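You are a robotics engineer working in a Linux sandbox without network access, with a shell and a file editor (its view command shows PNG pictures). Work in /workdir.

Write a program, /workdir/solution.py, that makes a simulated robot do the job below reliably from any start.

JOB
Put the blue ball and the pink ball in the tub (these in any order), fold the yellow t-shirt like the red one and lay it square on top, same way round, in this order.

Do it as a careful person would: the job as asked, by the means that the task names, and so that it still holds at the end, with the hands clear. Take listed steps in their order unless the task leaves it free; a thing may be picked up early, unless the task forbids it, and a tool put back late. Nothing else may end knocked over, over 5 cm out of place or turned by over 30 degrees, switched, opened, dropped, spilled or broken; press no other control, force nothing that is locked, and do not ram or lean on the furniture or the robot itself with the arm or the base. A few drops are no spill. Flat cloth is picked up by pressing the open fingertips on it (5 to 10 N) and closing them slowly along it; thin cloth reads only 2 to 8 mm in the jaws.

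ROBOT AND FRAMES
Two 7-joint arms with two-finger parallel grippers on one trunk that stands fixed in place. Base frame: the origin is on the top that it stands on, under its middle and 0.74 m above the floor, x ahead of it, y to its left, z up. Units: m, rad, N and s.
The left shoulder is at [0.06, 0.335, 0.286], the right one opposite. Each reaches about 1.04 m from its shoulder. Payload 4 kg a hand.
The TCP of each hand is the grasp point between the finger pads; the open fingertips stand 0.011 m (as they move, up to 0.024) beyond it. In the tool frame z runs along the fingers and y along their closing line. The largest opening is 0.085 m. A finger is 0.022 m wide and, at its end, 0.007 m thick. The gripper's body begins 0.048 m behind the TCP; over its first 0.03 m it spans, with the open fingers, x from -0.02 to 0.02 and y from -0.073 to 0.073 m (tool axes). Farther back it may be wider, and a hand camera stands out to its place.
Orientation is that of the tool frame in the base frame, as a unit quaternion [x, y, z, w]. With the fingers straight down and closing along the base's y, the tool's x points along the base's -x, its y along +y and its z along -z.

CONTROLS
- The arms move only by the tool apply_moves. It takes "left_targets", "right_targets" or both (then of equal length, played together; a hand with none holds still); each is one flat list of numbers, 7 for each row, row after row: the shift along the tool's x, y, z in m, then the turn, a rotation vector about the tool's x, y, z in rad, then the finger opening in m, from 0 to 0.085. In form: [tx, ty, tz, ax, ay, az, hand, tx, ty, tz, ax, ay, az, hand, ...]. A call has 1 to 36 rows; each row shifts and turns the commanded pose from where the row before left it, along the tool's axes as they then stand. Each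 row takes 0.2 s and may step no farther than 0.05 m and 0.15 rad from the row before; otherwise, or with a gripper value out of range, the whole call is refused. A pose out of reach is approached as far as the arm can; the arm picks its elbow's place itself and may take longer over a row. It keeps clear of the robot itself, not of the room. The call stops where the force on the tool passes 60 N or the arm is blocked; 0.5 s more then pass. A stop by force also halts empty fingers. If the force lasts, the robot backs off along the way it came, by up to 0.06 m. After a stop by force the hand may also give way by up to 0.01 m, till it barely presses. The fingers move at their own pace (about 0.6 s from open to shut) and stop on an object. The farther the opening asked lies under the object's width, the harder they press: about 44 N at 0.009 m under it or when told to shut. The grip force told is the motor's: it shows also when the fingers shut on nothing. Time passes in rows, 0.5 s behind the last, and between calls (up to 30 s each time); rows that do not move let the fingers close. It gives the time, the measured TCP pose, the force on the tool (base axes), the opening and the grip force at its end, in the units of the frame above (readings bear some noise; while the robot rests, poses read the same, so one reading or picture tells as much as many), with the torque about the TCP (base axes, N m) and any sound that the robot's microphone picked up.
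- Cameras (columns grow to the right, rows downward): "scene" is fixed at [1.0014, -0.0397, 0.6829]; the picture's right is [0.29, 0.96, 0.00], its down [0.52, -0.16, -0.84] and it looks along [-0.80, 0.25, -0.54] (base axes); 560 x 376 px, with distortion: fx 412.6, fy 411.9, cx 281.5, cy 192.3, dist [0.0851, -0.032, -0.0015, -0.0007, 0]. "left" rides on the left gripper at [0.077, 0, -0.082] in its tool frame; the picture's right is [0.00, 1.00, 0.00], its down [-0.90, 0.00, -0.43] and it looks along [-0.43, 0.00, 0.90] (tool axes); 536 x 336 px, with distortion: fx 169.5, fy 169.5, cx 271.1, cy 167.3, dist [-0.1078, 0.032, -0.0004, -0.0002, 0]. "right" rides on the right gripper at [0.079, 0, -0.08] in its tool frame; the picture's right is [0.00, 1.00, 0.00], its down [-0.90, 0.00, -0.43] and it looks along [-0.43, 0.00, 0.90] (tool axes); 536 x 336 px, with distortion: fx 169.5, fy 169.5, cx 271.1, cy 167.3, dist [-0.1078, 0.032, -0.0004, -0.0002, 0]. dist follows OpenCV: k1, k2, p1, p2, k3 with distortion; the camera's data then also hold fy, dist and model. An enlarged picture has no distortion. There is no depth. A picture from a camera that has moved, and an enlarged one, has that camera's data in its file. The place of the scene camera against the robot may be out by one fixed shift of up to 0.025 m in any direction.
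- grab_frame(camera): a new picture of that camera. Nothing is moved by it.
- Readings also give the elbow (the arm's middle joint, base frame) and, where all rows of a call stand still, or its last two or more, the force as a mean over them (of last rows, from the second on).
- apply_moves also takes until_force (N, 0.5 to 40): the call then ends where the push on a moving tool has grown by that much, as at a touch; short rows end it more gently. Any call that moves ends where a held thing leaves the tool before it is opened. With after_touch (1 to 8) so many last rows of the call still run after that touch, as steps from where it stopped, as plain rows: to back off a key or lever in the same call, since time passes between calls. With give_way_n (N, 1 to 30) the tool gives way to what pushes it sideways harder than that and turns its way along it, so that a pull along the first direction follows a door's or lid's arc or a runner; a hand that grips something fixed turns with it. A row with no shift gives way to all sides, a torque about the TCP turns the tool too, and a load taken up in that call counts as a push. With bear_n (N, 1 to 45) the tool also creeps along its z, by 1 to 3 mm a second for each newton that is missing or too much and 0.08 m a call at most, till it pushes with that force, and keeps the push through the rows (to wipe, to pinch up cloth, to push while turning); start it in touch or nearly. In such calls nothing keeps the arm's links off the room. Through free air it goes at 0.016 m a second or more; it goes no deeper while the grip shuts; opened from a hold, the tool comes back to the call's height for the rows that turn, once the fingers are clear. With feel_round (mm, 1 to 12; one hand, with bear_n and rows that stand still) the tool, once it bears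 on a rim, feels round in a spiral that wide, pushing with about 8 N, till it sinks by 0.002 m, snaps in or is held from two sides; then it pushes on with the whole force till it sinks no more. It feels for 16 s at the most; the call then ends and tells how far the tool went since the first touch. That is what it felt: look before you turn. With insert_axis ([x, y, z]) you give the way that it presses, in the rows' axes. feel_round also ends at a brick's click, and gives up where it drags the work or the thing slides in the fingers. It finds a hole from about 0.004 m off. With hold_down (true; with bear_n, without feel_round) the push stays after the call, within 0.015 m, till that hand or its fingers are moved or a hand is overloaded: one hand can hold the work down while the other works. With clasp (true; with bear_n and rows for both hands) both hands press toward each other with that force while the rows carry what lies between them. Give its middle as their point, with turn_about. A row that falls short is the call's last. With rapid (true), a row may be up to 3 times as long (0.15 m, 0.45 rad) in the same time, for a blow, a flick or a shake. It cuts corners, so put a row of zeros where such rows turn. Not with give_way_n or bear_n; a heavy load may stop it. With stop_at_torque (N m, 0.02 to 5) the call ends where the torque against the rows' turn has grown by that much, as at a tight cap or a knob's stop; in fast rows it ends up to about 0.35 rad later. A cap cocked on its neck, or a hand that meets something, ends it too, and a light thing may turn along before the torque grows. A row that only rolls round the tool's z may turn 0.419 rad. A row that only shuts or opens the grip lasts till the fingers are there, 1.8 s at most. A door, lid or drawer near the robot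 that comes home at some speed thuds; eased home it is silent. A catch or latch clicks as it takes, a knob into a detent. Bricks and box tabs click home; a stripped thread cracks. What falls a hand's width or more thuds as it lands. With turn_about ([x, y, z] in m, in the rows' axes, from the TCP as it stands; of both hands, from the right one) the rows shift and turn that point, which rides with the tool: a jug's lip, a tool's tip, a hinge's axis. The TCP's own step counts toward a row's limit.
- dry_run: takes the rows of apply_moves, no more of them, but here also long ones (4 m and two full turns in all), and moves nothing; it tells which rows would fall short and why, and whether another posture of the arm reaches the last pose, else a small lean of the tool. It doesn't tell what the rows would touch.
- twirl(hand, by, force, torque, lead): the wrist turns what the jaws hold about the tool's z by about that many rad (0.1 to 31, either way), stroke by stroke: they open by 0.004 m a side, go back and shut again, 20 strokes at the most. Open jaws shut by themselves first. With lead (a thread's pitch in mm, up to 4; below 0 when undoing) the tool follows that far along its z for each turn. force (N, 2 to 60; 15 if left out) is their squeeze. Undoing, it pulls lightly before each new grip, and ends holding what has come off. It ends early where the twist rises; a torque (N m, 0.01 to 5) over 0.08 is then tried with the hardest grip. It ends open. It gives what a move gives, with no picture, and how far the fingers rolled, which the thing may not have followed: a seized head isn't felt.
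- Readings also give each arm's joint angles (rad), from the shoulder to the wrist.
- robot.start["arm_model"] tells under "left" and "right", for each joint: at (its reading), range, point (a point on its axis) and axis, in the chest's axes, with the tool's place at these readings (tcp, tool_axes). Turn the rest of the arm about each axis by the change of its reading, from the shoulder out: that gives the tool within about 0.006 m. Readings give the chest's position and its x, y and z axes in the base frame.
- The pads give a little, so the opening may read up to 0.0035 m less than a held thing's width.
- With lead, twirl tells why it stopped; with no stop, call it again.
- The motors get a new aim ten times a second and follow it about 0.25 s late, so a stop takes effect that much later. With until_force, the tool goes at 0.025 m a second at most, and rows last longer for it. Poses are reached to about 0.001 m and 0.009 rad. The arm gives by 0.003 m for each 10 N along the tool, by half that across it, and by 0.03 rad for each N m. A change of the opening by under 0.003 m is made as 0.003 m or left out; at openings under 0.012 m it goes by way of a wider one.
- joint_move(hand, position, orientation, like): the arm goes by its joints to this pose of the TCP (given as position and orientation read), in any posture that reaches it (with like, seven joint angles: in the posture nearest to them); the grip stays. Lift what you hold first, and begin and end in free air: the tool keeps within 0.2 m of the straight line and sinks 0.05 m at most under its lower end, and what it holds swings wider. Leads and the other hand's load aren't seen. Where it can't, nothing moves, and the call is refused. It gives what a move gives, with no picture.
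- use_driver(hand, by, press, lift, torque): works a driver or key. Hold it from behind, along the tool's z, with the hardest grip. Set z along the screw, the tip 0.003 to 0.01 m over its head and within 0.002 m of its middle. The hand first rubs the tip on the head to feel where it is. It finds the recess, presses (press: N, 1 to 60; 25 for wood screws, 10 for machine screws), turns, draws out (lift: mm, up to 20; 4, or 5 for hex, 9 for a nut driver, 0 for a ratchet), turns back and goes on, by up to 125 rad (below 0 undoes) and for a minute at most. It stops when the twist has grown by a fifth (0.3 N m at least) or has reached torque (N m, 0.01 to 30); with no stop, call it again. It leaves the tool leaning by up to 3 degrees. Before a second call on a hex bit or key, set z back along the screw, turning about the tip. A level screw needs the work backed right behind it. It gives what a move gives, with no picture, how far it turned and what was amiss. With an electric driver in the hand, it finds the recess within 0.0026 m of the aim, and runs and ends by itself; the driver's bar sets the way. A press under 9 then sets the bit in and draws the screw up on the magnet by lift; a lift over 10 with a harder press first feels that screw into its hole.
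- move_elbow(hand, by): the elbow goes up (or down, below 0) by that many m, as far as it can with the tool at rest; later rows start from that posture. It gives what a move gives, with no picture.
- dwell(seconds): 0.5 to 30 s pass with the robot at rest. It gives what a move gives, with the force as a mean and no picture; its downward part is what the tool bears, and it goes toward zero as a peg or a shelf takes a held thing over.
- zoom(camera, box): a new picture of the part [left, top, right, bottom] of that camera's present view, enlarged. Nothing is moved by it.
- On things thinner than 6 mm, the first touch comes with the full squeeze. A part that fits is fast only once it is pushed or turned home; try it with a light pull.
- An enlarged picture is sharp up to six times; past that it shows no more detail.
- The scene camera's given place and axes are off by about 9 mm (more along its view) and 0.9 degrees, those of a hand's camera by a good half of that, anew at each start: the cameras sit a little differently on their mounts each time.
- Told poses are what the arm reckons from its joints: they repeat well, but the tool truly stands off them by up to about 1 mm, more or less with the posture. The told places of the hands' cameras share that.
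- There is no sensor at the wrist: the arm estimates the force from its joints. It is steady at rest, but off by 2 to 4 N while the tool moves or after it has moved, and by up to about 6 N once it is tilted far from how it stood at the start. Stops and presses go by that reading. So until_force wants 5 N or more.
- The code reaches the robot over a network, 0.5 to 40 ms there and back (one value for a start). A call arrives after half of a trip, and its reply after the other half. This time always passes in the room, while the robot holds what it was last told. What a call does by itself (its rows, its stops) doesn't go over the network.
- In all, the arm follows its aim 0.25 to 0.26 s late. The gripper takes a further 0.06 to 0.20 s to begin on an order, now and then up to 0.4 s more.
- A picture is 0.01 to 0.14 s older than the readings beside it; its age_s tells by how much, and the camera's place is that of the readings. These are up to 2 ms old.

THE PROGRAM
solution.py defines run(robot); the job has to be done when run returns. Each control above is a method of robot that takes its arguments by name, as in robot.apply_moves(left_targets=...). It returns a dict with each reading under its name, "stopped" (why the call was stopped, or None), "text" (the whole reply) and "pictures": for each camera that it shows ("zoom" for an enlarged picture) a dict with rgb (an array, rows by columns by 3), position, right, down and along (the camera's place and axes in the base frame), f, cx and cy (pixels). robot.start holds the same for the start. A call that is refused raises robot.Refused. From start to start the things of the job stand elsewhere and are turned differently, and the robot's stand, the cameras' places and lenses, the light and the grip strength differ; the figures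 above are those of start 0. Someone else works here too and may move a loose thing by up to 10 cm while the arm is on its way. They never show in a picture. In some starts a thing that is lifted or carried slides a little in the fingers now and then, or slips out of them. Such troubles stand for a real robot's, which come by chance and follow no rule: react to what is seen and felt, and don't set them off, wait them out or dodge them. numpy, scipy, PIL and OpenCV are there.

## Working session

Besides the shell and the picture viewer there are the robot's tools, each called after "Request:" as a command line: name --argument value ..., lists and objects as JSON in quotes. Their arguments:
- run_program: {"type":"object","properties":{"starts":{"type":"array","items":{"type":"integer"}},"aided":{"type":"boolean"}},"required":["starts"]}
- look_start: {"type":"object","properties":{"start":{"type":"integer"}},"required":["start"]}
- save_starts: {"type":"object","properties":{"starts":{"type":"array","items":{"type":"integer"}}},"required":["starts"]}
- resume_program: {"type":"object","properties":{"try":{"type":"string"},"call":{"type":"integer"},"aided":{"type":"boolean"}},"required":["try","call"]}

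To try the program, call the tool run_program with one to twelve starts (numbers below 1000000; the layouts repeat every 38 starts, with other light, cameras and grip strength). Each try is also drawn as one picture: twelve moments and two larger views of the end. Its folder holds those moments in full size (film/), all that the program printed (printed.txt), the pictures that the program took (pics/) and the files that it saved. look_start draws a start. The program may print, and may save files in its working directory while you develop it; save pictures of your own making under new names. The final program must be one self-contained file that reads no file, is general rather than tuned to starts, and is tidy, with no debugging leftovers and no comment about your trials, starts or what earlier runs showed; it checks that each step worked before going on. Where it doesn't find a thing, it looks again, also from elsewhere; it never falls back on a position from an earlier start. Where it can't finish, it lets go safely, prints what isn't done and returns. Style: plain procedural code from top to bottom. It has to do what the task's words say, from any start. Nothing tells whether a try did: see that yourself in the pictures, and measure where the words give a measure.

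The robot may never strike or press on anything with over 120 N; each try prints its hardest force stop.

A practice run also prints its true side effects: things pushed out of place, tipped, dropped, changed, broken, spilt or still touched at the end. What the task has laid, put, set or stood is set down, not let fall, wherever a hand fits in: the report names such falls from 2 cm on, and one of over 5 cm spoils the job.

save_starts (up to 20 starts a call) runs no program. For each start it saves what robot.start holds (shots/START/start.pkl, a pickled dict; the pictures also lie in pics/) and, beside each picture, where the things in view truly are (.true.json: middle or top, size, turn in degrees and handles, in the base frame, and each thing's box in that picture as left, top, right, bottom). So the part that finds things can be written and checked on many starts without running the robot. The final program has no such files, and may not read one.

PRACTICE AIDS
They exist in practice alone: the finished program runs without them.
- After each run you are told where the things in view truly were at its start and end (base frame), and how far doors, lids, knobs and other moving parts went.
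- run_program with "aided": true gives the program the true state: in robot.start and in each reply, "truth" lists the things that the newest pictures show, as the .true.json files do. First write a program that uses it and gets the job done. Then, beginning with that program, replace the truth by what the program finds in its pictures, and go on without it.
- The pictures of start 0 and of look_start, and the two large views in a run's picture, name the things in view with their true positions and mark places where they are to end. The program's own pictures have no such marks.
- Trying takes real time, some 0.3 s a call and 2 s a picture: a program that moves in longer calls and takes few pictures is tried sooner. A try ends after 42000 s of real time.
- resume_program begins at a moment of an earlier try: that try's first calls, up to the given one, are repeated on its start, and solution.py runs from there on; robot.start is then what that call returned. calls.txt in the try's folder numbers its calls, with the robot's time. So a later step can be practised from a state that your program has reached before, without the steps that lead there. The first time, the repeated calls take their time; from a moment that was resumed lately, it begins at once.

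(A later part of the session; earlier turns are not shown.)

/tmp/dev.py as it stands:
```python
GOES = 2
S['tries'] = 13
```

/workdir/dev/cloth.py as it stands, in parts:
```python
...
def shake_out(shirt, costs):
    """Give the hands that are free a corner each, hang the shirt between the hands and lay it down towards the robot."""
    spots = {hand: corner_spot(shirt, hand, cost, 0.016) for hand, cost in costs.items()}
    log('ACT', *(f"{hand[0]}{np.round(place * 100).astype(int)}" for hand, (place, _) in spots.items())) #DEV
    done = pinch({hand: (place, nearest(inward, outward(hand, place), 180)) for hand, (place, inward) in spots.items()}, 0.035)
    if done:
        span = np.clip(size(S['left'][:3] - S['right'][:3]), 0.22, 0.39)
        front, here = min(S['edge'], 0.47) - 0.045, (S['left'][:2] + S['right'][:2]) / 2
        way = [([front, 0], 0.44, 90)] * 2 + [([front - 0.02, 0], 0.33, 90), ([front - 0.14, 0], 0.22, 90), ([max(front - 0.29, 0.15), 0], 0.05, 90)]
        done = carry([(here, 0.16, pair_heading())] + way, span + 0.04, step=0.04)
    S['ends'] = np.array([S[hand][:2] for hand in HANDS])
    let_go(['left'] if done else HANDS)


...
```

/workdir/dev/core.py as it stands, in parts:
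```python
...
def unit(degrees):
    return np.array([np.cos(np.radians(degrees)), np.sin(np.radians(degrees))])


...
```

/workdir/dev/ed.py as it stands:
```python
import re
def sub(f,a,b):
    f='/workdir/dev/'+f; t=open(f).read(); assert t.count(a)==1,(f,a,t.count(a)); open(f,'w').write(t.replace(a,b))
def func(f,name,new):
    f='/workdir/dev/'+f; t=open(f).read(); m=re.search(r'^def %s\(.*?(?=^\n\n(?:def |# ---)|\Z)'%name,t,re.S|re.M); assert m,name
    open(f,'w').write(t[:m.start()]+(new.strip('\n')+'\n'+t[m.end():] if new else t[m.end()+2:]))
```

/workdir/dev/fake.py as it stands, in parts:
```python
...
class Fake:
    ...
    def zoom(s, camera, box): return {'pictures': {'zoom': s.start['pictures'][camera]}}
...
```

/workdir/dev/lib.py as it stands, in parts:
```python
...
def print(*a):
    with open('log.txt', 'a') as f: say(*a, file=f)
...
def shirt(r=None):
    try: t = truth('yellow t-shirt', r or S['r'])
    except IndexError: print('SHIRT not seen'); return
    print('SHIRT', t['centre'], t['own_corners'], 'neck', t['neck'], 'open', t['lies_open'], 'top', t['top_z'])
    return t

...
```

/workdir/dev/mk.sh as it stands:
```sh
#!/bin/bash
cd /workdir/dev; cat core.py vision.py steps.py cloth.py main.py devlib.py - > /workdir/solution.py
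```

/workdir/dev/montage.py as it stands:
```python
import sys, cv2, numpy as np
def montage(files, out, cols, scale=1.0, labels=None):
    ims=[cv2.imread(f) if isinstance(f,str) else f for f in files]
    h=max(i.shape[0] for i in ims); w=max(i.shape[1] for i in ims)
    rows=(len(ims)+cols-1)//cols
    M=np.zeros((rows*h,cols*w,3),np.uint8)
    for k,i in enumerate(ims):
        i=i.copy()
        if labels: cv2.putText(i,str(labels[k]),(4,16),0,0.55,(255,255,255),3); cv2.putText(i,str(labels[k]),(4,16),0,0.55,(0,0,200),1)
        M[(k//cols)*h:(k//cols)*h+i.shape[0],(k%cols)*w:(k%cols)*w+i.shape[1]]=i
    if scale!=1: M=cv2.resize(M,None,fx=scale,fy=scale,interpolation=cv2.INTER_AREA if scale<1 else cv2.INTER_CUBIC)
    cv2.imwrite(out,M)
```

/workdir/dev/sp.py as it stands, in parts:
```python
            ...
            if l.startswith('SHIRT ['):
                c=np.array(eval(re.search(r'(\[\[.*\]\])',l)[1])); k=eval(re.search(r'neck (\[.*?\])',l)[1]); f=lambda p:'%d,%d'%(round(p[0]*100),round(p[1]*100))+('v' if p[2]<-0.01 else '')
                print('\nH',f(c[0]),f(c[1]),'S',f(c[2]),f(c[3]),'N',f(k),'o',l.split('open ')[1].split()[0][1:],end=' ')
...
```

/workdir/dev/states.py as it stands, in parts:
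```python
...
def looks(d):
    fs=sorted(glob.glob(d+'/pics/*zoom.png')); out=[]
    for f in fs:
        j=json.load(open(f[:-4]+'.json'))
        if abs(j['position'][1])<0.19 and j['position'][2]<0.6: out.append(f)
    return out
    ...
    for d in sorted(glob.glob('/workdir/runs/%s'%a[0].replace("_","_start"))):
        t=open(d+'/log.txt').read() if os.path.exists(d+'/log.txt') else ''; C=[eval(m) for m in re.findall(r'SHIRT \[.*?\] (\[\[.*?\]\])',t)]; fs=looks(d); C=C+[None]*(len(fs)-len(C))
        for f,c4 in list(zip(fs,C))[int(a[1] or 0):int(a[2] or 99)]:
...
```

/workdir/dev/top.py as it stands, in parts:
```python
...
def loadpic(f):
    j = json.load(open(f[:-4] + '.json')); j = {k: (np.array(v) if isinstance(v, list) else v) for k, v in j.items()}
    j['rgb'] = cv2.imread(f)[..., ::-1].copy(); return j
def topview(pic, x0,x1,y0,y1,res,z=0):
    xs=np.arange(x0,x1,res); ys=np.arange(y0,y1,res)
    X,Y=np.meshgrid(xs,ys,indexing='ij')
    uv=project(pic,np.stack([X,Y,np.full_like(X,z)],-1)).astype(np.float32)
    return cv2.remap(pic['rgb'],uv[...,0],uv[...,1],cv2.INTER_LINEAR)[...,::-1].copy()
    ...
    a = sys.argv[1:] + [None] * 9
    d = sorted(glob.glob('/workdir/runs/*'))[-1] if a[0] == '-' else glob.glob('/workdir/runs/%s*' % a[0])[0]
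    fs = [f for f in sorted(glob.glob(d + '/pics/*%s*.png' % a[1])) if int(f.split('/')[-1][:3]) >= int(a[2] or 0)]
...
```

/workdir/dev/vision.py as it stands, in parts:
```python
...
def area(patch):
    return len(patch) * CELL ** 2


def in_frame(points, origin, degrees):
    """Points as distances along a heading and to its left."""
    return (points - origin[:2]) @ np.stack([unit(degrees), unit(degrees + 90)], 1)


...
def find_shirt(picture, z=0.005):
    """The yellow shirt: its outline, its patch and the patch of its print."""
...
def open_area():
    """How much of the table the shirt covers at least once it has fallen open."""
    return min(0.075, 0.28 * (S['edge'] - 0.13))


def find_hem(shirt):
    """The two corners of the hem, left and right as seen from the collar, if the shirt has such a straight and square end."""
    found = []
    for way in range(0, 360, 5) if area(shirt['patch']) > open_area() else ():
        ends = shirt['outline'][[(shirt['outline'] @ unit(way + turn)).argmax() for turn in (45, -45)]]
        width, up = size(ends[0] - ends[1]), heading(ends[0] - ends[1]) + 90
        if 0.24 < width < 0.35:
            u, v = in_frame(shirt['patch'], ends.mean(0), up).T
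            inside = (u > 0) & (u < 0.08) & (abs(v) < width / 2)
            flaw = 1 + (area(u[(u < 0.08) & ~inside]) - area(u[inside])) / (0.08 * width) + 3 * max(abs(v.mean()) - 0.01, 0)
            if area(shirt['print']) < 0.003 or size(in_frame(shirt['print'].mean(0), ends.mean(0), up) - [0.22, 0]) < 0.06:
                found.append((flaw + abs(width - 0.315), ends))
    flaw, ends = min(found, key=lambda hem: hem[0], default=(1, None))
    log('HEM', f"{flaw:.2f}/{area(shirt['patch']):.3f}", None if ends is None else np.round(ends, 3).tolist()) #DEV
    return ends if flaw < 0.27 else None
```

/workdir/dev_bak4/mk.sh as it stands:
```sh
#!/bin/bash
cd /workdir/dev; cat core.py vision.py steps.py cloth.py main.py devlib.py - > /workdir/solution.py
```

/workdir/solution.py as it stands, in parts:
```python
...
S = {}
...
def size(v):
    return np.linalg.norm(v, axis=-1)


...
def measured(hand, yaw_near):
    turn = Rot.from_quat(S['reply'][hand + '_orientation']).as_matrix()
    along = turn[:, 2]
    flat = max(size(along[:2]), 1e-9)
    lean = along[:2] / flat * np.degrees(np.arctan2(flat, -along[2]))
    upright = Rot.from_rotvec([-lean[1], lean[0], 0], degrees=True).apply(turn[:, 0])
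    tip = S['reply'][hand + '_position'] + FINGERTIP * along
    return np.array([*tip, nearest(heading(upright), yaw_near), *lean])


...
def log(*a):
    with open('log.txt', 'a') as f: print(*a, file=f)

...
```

View /workdir/view/b.png

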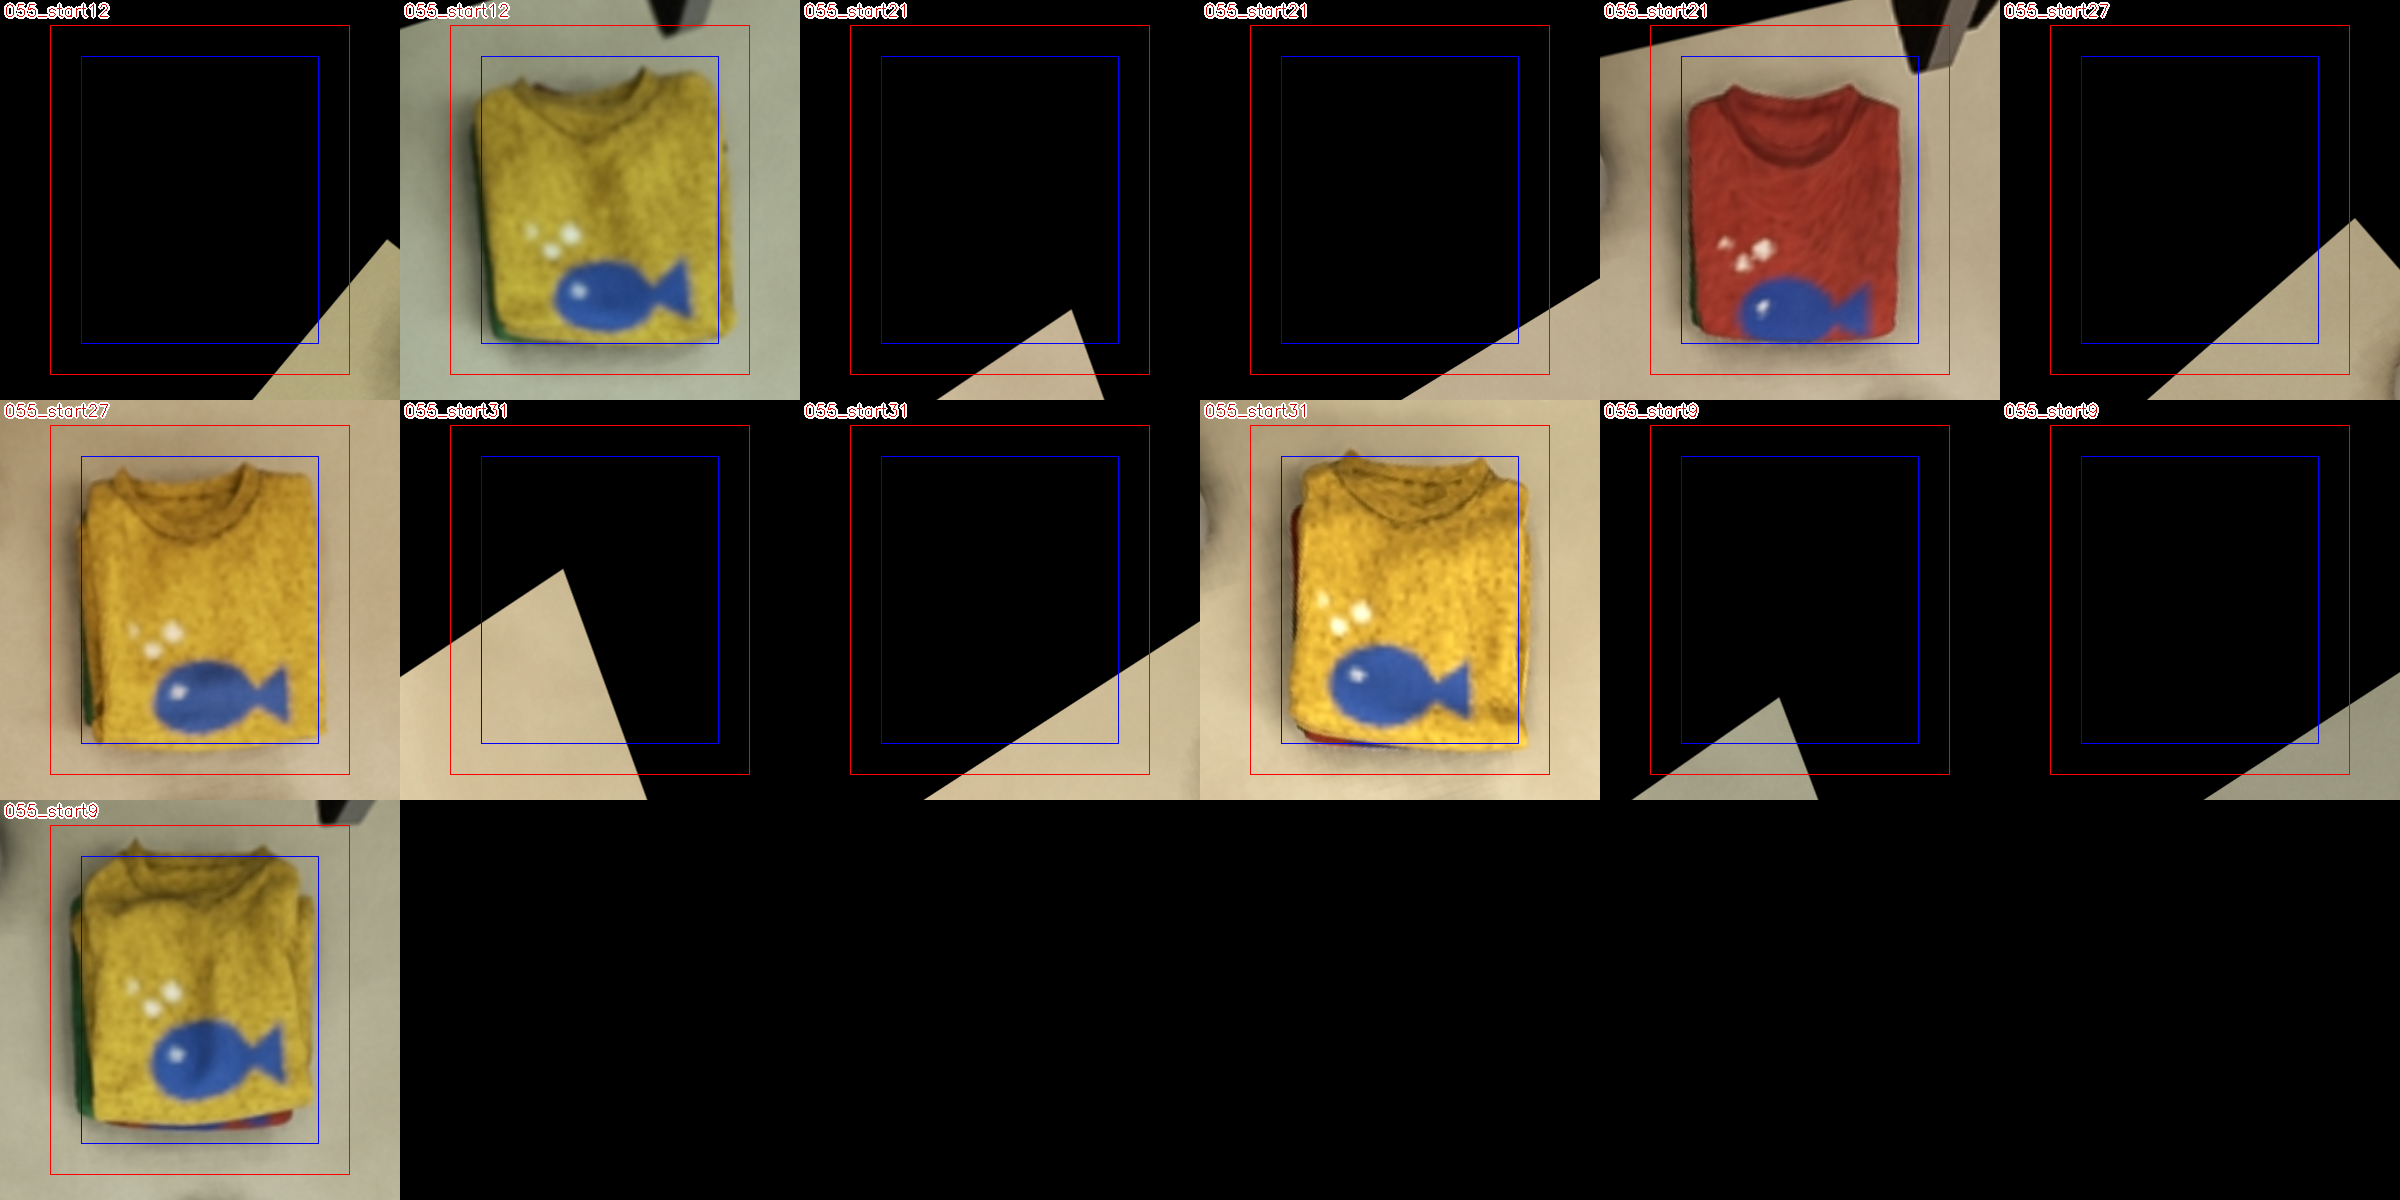

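View /workdir/view/a.png

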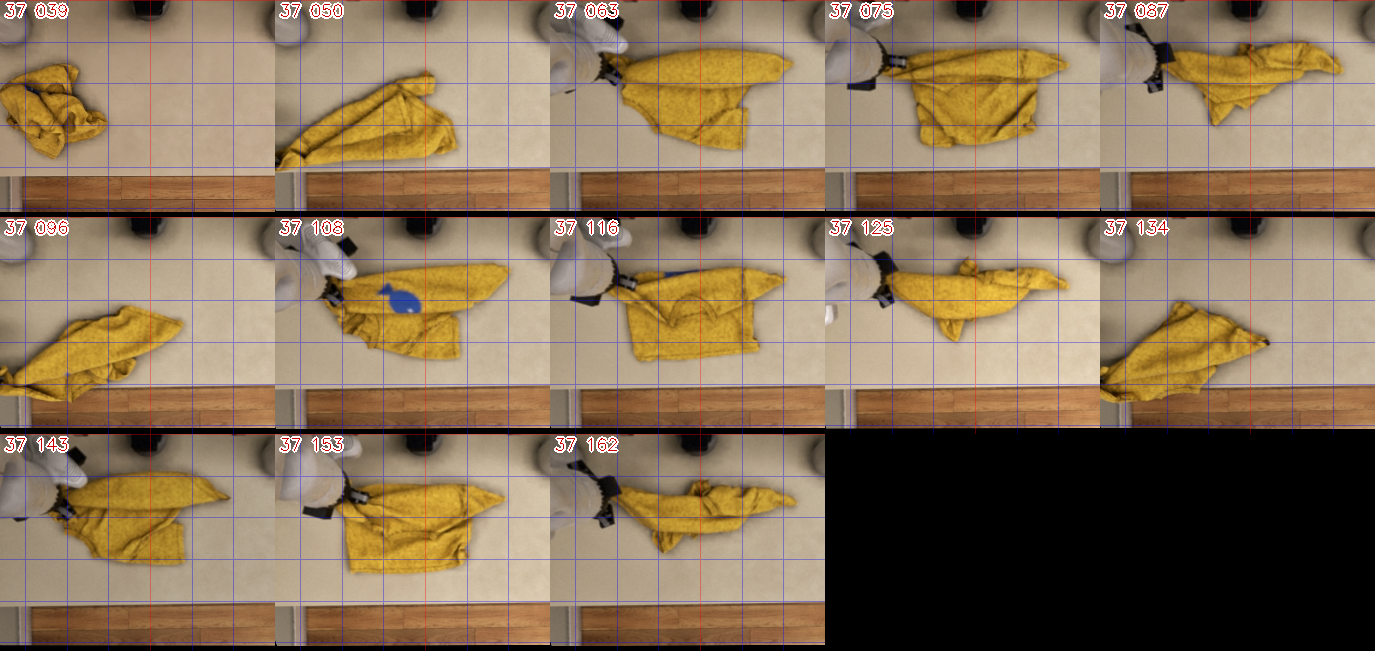

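```bash
cd /workdir; mkdir -p data; cat > dev/collect.py <<'E'
"""collect.py RUNGLOB: store the shirt looks with their truth in data/"""
import sys,glob,re,os,pickle; sys.path.insert(0,'/workdir/dev'); sys.path.insert(0,'/workdir')
from top import loadpic, topview
from solution import *
for d in sorted(sum((glob.glob('/workdir/runs/%s*'%a) for a in sys.argv[1:]),[])):
    t=open(d+'/log.txt').read(); e=re.search(r'STAGE edge ([\d.]+)',t)
    if not e: continue
    S['edge']=edge=float(e[1]); L=t.split('\n')
    T=[(l,L[i+1]) for i,l in enumerate(L[:-1]) if l.startswith('SHIRT') and not L[i+1].startswith('REL')]
    P=[(f,loadpic(f)) for f in sorted(glob.glob(d+'/pics/*zoom.png'))]
    P=[(f,p) for f,p in P if p['right'][1]<-0.99 and abs(p['position'][1]-0.015)<0.028 and p['position'][2]<0.6]
    print(d[14:],len(T),len(P))
    for (l,nxt),(f,p) in zip(T,P):
        s=find_shirt(p)
        if s is None or '[[' not in l: break
        pickle.dump(dict(shirt=s,edge=edge,corners=np.array(eval(re.search(r'(\[\[.*\]\])',l)[1])),neck=eval(re.search(r'neck (\[.*?\])',l)[1]),open=float(l.split('open ')[1].split()[0]),held=p['position'][1]>0.015,
             im=topview(p,0,0.52,-0.36,0.3,0.002,0.006)),open(f"/workdir/data/{d[14:].replace('start','')}_{os.path.basename(f)[:3]}.pkl",'wb'))
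E
python dev/collect.py 054 055; cat > dev/hems.py <<'E'
import sys,glob,pickle,os; sys.path.insert(0,'/workdir/dev'); sys.path.insert(0,'/workdir')
import solution as m
from solution import *
from montage import montage
out=[]; m.log=lambda *a: out.append(a); rows=[]
for f in sorted(glob.glob('/workdir/data/*.pkl')):
    d=pickle.load(open(f,'rb')); S['edge']=d['edge']; c=d['corners']; true=size(c[0]-c[1])>0.235
    if d['open']>0.78 and area(d['shirt']['print'])>0.003: continue
    ok=find_hem(d['shirt']) is not None; _,fl,ends=out[-1]
    err=9 if ends is None else min(size(np.array(ends)-c[:2,:2]).max(),size(np.array(ends)[::-1]-c[:2,:2]).max())
    if true or ends is not None and float(fl.split('/')[0])<float(sys.argv[1]):
        im=d['im'].copy()
        for p in c[:2]: cv2.circle(im,(int((p[1]+.36)/.002),int(p[0]/.002)),3,(0,0,255),-1)
        for p in ends or []: cv2.circle(im,(int((p[1]+.36)/.002),int(p[0]/.002)),6,(255,0,0),1)
        rows.append((err<0.08,float(fl.split('/')[0]),f"{os.path.basename(f)[:-4]} {fl} {'T' if err<0.08 else 'F'}{'+' if ok else '-'}",cv2.resize(im[10:230,40:],None,fx=.8,fy=.8,interpolation=cv2.INTER_AREA)))
rows.sort(key=lambda r:r[:2]); print('; '.join(r[2] for r in rows))
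rows=[r for r in rows if not r[0] or r[1]>float(sys.argv[2])]
montage([r[3] for r in rows],'/workdir/view/a.png',7,1,[r[2][4:] for r in rows])
E
cd dev; python - <<'E'
from ed import *
sub('vision.py',"min(0.075, 0.28 * (S['edge'] - 0.13))","np.interp(S['edge'], [0.33, 0.42, 0.47], [0.048, 0.057, 0.07])")
E
./mk.sh < /tmp/dev.py; python hems.py 0.45 0.1
```

```text
054_start1 23 24
055_start12 14 14
055_start2 9 7
055_start21 22 22
055_start27 9 9
055_start31 9 9
055_start37 13 13
055_start9 9 9
054_1_288 0.05/0.132 F+; 054_1_152 0.12/0.093 F+; 054_1_280 0.16/0.095 F+; 055_12_158 0.23/0.098 F+; 055_21_246 0.23/0.053 F+; 054_1_194 0.26/0.097 F+; 055_2_102 0.26/0.093 F+; 055_12_097 0.31/0.084 F-; 055_21_260 0.31/0.057 F-; 055_31_060 0.36/0.093 F-; 055_27_059 0.37/0.067 F-; 055_9_062 0.37/0.086 F-; 055_12_059 0.39/0.084 F-; 055_37_143 0.39/0.059 F-; 055_2_066 0.40/0.059 F-; 055_37_063 0.40/0.066 F-; 054_1_273 0.42/0.077 F-; 055_21_313 0.42/0.058 F-; 054_1_295 0.44/0.102 F-; 055_9_120 0.44/0.100 F-; 054_1_142 0.58/0.091 F-; 055_12_080 1.00/0.049 F-; 055_37_096 1.00/0.052 F-; 055_12_116 0.03/0.139 T+; 054_1_167 0.08/0.134 T+; 055_12_104 0.10/0.088 T+; 054_1_185 0.12/0.127 T+; 055_21_103 0.14/0.112 T+; 055_9_070 0.14/0.089 T+; 055_21_082 0.15/0.112 T+; 055_21_110 0.15/0.092 T+; 055_27_067 0.15/0.085 T+; 055_37_116 0.16/0.066 T+; 055_31_068 0.17/0.101 T+; 055_31_116 0.17/0.104 T+; 055_37_075 0.22/0.069 T+; 055_21_067 0.25/0.071 T+; 055_2_089 0.27/0.055 T+; 055_37_153 0.30/0.063 T-; 055_12_067 0.39/0.091 T-
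```

View /workdir/view/a.png

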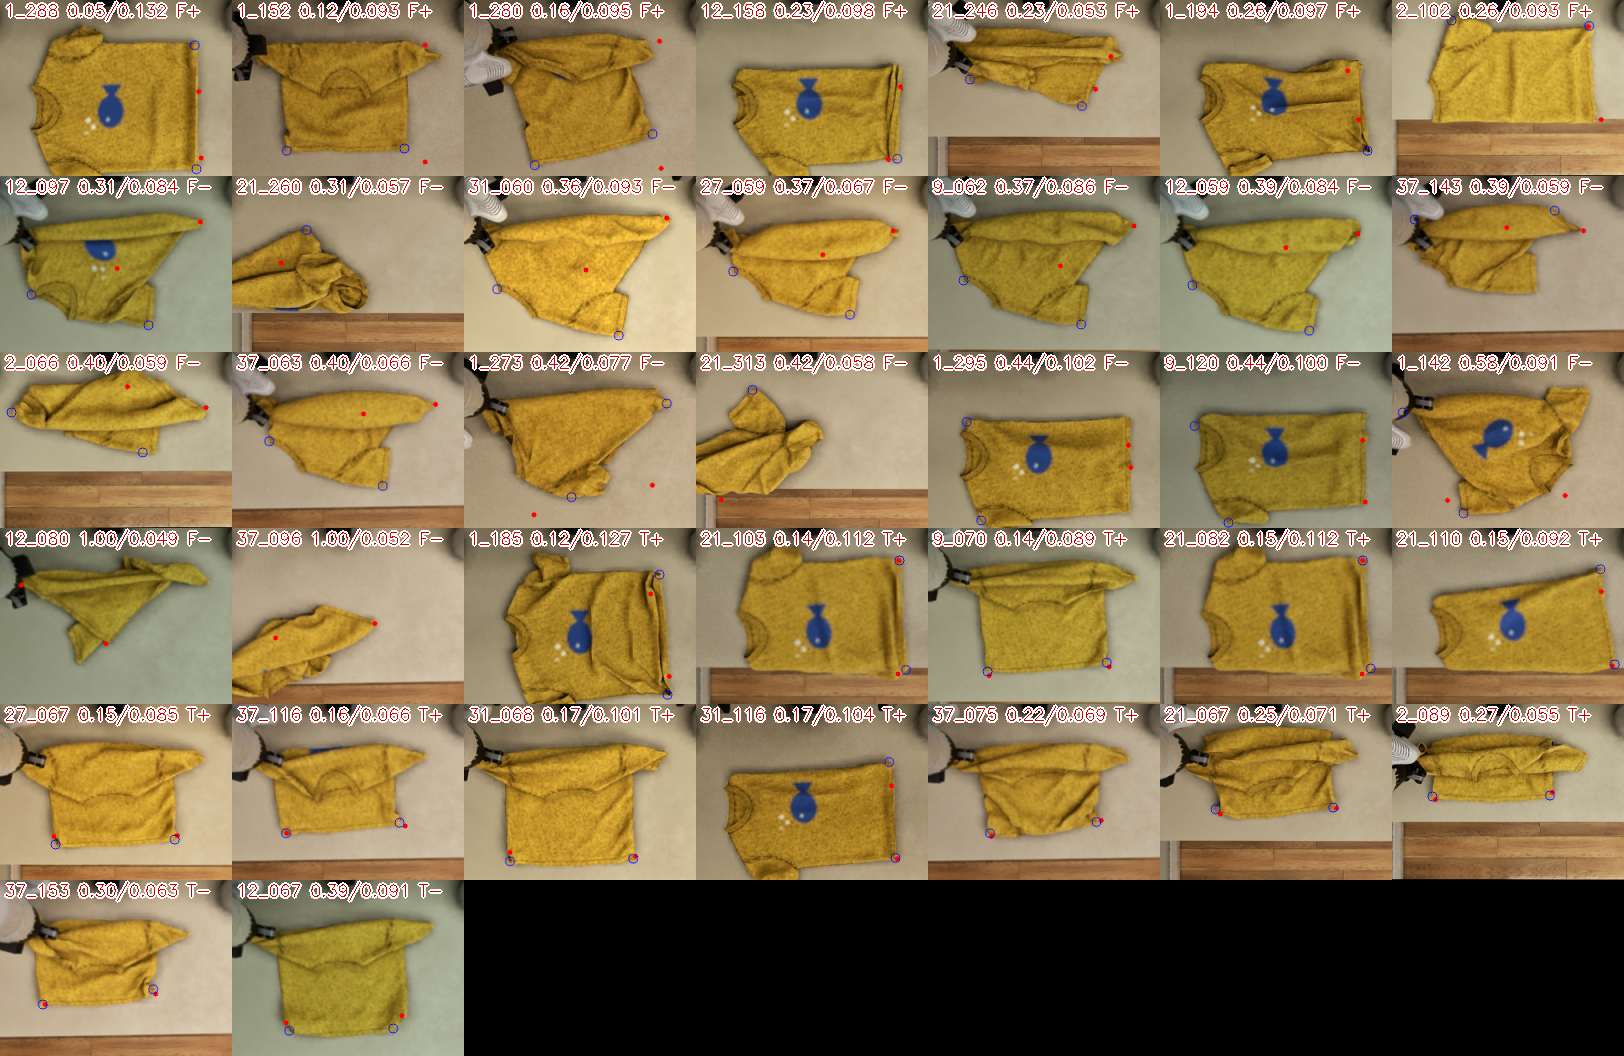

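```bash
cd /workdir/dev; rm ../data/054_*; python - <<'E'
from ed import *
func('vision.py','find_hem','''
def find_hem(shirt):
    """The two corners of the hem, left and right as seen from the collar, if the shirt has such a straight and square end."""
    found, depth = [], np.interp(area(shirt['patch']), [0.055, 0.09], [0.05, 0.09])
    for way in range(0, 360, 3) if area(shirt['patch']) > open_area() else ():
        u, v = in_frame(shirt['patch'], shirt['patch'].mean(0), way).T
        end = v[u > u.max() - depth]
        flaw = 1 - area(end) / (depth * np.ptp(end)) + 4 * max(abs(np.ptp(end) - 0.315) - 0.025, 0) + 3 * max(abs(end.mean()) - 0.015, 0)
        ends = shirt['outline'][[(shirt['outline'] @ unit(way + turn)).argmax() for turn in (55, -55)]]
        if area(shirt['print']) < 0.003 or size(in_frame(shirt['print'].mean(0), ends.mean(0), way) + [0.22, 0]) < 0.06:
            found.append((flaw, ends))
    flaw, ends = min(found, key=lambda hem: hem[0], default=(1, None))
    log('HEM', f"{flaw:.2f}/{area(shirt['patch']):.3f}", None if ends is None else np.round(ends, 3).tolist()) #DEV
    return ends if flaw < 0.24 else None
''')
sub('cloth.py',"min(S['edge'], 0.47) - 0.045","min(S['edge'] - 0.02, 0.43)")
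E
./mk.sh < /tmp/dev.py; python hems.py 0.45 0.1; cd ..; awk '/^HEM 0.26/{f=1} f' runs/055_start2/log.txt | head -22 | sed -E 's/ F=.*//; s/, /,/g' | cut -c1-150; grep -E "^(GAUGE|STRIP|PACK|CAL|FLAT|SHIRT)" runs/055_start21/log.txt | sed -n 5,28p | cut -c1-220| sed 's/, /,/g'; grep -h -E "^(PACK|CAL|STRIP)" runs/055_start{9,12,27,31}/log.txt
```

```text
055_2_089 0.06/0.055 F+; 055_37_153 0.10/0.063 F+; 055_12_097 0.19/0.084 F+; 055_9_062 0.19/0.086 F+; 055_12_059 0.20/0.084 F+; 055_21_246 0.21/0.053 F+; 055_31_060 0.21/0.093 F+; 055_2_102 0.22/0.093 F+; 055_37_063 0.22/0.066 F+; 055_21_059 0.23/0.054 F+; 055_27_059 0.23/0.067 F+; 055_37_143 0.24/0.059 F-; 055_21_260 0.27/0.057 F-; 055_2_066 0.32/0.059 F-; 055_21_225 0.34/0.054 F-; 055_27_050 0.36/0.059 F-; 055_21_313 0.39/0.058 F-; 055_2_052 0.39/0.054 F-; 055_21_295 0.42/0.057 F-; 055_2_078 0.43/0.057 F-; 055_12_080 1.00/0.049 F-; 055_37_096 1.00/0.052 F-; 055_12_104 0.04/0.088 T+; 055_31_068 0.04/0.101 T+; 055_12_116 0.05/0.139 T+; 055_9_070 0.05/0.089 T+; 055_21_082 0.07/0.112 T+; 055_21_103 0.07/0.112 T+; 055_27_067 0.07/0.085 T+; 055_37_116 0.08/0.066 T+; 055_12_067 0.11/0.091 T+; 055_21_067 0.11/0.071 T+; 055_37_075 0.15/0.069 T+; 055_31_116 0.21/0.104 T+; 055_21_110 0.22/0.092 T+; 055_27_106 0.26/0.096 T-; 055_21_214 0.28/0.073 T-; 055_9_120 0.28/0.100 T-; 055_12_158 0.29/0.098 T-; 055_21_167 0.44/0.075 T-
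HEM 0.26/0.093 [[0.07,-0.13],[0.084,0.214]]
[t=206.1 n=18 real 16s strain 0.003@30] 
     L [0.093,0.194,0.006] yaw -32 lean [-25.0,16.0] err [-0.0,1.0,1.0] w=0.0032
     R [0.081,-0.11,0.002] yaw 58 lean [-5.0,-8.0] err [1.0,-1.0,2.0] w=0.0036
[t=209.8 n=12 real 38s strain 0.002@30] 
     L [0.141,0.053,0.36] yaw -2 lean [-10.0,-1.0] err [-1.0,0.0,1.0] w=0.0032
     R [0.286,-0.215,0.36] yaw 88 lean [3.0,2.0] err [1.0,-2.0,-0.0] w=0.0036
   ELBOW right 0.14 0.19 -> [0.06 0.09] 1.9 s [ 1.6 -0.4  0.8]
[t=214.4 n=11 real 39s strain 0.000@36] 
     L [0.108,-0.2,0.46] yaw 60 lean [-10.0,-15.0] err [0.0,0.0,1.0] w=0.0032
     R [0.412,-0.2,0.46] yaw 150 lean [8.0,8.0] err [2.0,-1.0,-0.0] w=0.0032
[t=219.9 n=18 real 52s strain 0.000@0] 
     L [0.098,0.19,0.02] yaw 60 lean [-26.0,11.0] err [1.0,-1.0,-0.0] w=0.0028
     R [0.402,0.19,0.02] yaw 150 lean [-8.0,20.0] err [-0.0,-2.0,-1.0] w=0.0032
[t=222.4 n=6 real 19s strain 0.000@30] 
     L [0.098,0.19,0.11] yaw 60 lean [-25.0,9.0] err [0.0,-0.0,-1.0] w=0.04
     R [0.402,0.19,0.11] yaw 150 lean [-11.0,22.0] err [-0.0,-1.0,-0.0] w=0.0404
   JOINT right [0.77,0.79,0.0,1.34,-0.51,0.94,2.14] [0.747,0.796,-0.051,1.337,-0.464,0.925,2.103] None
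   ELBOW right 0.07 0.26 -> [0.03 0.07] 2.4 s [1.  0.8 0.5]
[t=233.1 n=36 real 20s strain 0.000@0] 
     L [0.36,0.435,0.286] yaw 0 lean [0.0,0.0] err [1.0,-1.0,-1.0] w=0.04
     R [0.128,0.0,0.366] yaw 0 lean [8.0,0.0] err [0.0,-1.0,0.0] w=0.0832
SHIRT [0.259,0.026,-0.006] [[0.385,0.224,-0.025],[0.102,0.227,0.004],[0.088,-0.071,0.006],[0.366,-0.034,-0.141]] neck [0.286,-0.16,0.002] open 0.77 top 0.029
GAUGE [0.271 0.026] 95 neck -3 hem 212 212 210 211 212 212 213 | top 169 189 183 182 190 196 185 | near 166 163 162 164 165 163 | far 107 110 111 110 128 131 |
FLAT [-0.022,-0.036,-0.008,-0.021,-0.012,-0.862]
CAL left [0.271  0.0265] [0.2674 0.0157] [-0.0047 -0.0036] [0.0039,0.0039]
CAL right [0.2693 0.0154] [0.2706 0.0253] [-0.002   0.0048] [0.0042,0.0041]
SHIRT [0.259,0.026,-0.006] [[0.385,0.224,-0.025],[0.102,0.227,0.004],[0.088,-0.071,0.006],[0.366,-0.034,-0.141]] neck [0.286,-0.16,0.002] open 0.77 top 0.029
GAUGE [0.273 0.021] 95 neck -3 hem 213 211 211 210 212 212 211 | top 170 188 182 181 189 197 185 | near 166 163 163 164 165 163 | far 107 110 111 109 126 129 |
SHIRT [0.273,0.028,-0.003] [[0.365,0.27,0.003],[0.179,0.242,0.002],[0.276,-0.066,0.013],[0.389,-0.038,-0.134]] neck [0.28,-0.168,0.002] open 0.64 top 0.03
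GAUGE [0.256 0.016] 98 neck 2 hem 241 239 237 235 235 235 240 | top 180 195 188 185 189 198 183 | near 90 90 86 89 88 93 | far 106 114 120 130 143 154 |
SHIRT [0.258,0.023,0.009] [[0.258,0.256,0.002],[0.18,0.239,0.002],[0.292,-0.059,0.008],[0.288,-0.072,0.015]] neck [0.297,-0.169,0.002] open 0.51 top 0.035
GAUGE [0.266 0.016] 99 neck -2 hem 243 245 244 237 236 235 241 | top 129 200 192 187 193 202 156 | near 89 91 93 94 94 97 | far 83 81 80 80 84 86 |
STRIP [-0.011,-0.023,-0.013,-0.015,-0.011,-0.031,-0.037]
SHIRT [0.276,-0.152,0.009] [[0.312,0.076,0.002],[0.231,0.072,0.002],[0.299,-0.235,0.008],[0.293,-0.248,0.015]] neck [0.283,-0.342,0.002] open 0.5 top 0.035
GAUGE [ 0.284 -0.169] 90 neck -1 hem 249 247 245 243 242 240 242 | top 0 183 177 173 176 184 140 | near 87 90 94 95 95 98 | far 81 82 80 81 85 88 |
STRIP [-0.014,-0.022,-0.012,-0.014,-0.013,-0.035,-0.023]
PACK tips -100 -64 -102 38 | shoulders -76 -66 -79 64 | fold 114 112 114 100 108 | far -86 -86 -88 -88 -88 -88 -88 -80 -82 | near 84 86 124 118 108 106 108 104 104 | [-0.005  0.014] False
SHIRT [0.287,0.236,0.052] [[0.321,0.13,0.048],[0.158,0.171,0.009],[0.32,0.205,0.058],[0.307,0.214,0.06]] neck [0.307,0.121,0.044] open 0.3 top 0.079
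PACK tips -112 -42 -110 56 | shoulders -88 -54 -86 80 | fold 98 96 104 114 118 | far -76 -76 -76 -76 -78 -80 -80 -82 -86 | near 100 98 134 122 110 106 106 104 106 | [-0. -0.] False
SHIRT [0.283,0.228,0.052] [[0.32,0.13,0.049],[0.145,0.179,0.002],[0.317,0.199,0.057],[0.302,0.207,0.058]] neck [0.288,0.111,0.043] open 0.3 top 0.077
SHIRT [0.221,-0.141,0.012] [[0.31,0.054,0.002],[0.135,0.027,0.001],[0.158,-0.16,0.007],[0.195,-0.263,0.001]] neck [0.202,-0.306,0.005] open 0.49 top 0.053
GAUGE [ 0.223 -0.175] 99 neck -6 hem 229 235 242 251 254 241 0 | top 26 102 152 167 128 121 113 | near 80 77 80 81 81 78 | far 97 111 123 137 151 161 |
FLAT [0.188,0.119,0.054,0.063,0.072,0.041]
SHIRT [0.272,-0.109,0.022] [[0.261,-0.305,0.035],[0.191,-0.172,0.005],[0.258,-0.084,0.009],[0.258,-0.032,0.014]] neck [0.243,0.071,0.002] open 0.36 top 0.08
SHIRT [0.174,0.018,0.016] [[0.129,-0.187,0.011],[0.221,-0.113,0.012],[0.244,0.132,0.009],[0.172,0.091,0.005]] neck [0.147,0.212,0.012] open 0.35 top 0.06
CAL left [0.2866 0.0184] [0.2736 0.0077] [-0.0087 -0.0008] [0.0041, 0.0041]
CAL right [0.283  0.0091] [0.2785 0.0119] [-0.0028 -0.    ] [0.0042, 0.0041]
STRIP [-0.002, -0.014, -0.036, -0.014, -0.014, -0.017, -0.036]
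STRIP [-0.004, -0.007, -0.033, -0.016, -0.006, -0.031, -0.017]
PACK tips -117 -25 -115 69 | shoulders -94 -51 -91 71 | fold 105 107 103 99 101 | far -97 -97 -91 -89 -89 -85 -85 -81 -83 | near 91 93 93 91 89 89 89 85 83 | [-0.   -0.02] False
PACK tips -121 -51 -121 51 | shoulders -97 -69 -97 55 | fold 99 97 101 97 91 | far -93 -99 -93 -91 -91 -89 -87 -87 -85 | near 91 91 89 87 87 87 87 83 83 | [-0.     0.004] True
CAL left [ 0.2859 -0.0017] [0.2807 0.003 ] [-0.0009  0.0035] [0.0042, 0.0041]
CAL right [ 0.2833 -0.0023] [0.2803 0.0011] [-0.0023  0.0006] [0.0043, 0.0042]
STRIP [-0.007, -0.018, -0.01, -0.003, -0.013, -0.013, -0.024]
STRIP [-0.008, -0.02, -0.006, -0.003, -0.013, -0.022, -0.017]
PACK tips -101 -63 -105 35 | shoulders -76 -81 -82 69 | fold 103 105 107 115 113 | far -101 -99 -97 -95 -95 -93 -93 -91 -91 | near 91 95 97 97 99 99 97 97 97 | [-0.004  0.009] True
CAL left [ 0.2908 -0.011 ] [ 0.2958 -0.0034] [0.0043 0.0018] [0.0042, 0.0041]
CAL right [ 0.2876 -0.0067] [ 0.2975 -0.0051] [0.0037 0.0037] [0.0042, 0.0042]
STRIP [-0.012, -0.024, -0.025, -0.02, -0.009, -0.03, -0.031]
STRIP [-0.015, -0.02, -0.024, -0.018, -0.006, -0.029, -0.016]
PACK tips -114 -63 -118 37 | shoulders -90 -71 -95 67 | fold 106 100 102 108 106 | far -99 -97 -97 -95 -93 -93 -93 -87 -91 | near 91 91 91 91 91 91 91 93 93 | [-0.     0.002] True
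CAL left [ 0.2747 -0.0163] [ 0.2858 -0.0112] [ 0.0063 -0.0009] [0.0045, 0.0044]
CAL right [ 0.2772 -0.007 ] [ 0.2843 -0.0147] [ 0.0053 -0.0011] [0.0042, 0.0042]
STRIP [-0.004, -0.015, -0.031, -0.014, -0.012, -0.026, -0.035]
STRIP [-0.008, -0.016, -0.028, -0.014, -0.014, -0.029, -0.021]
PACK tips -115 -59 -115 45 | shoulders -91 -69 -91 65 | fold 111 115 115 121 123 | far -91 -91 -89 -89 -87 -87 -83 -85 -85 | near 87 103 103 103 103 103 101 99 97 | [-0.001  0.012] True
PACK tips -129 -37 -119 65 | shoulders -107 -55 -93 82 | fold 95 97 107 113 115 | far -79 -81 -81 -83 -83 -85 -89 -89 -85 | near 101 103 103 101 101 101 99 97 97 | [-0.    -0.006] True
```

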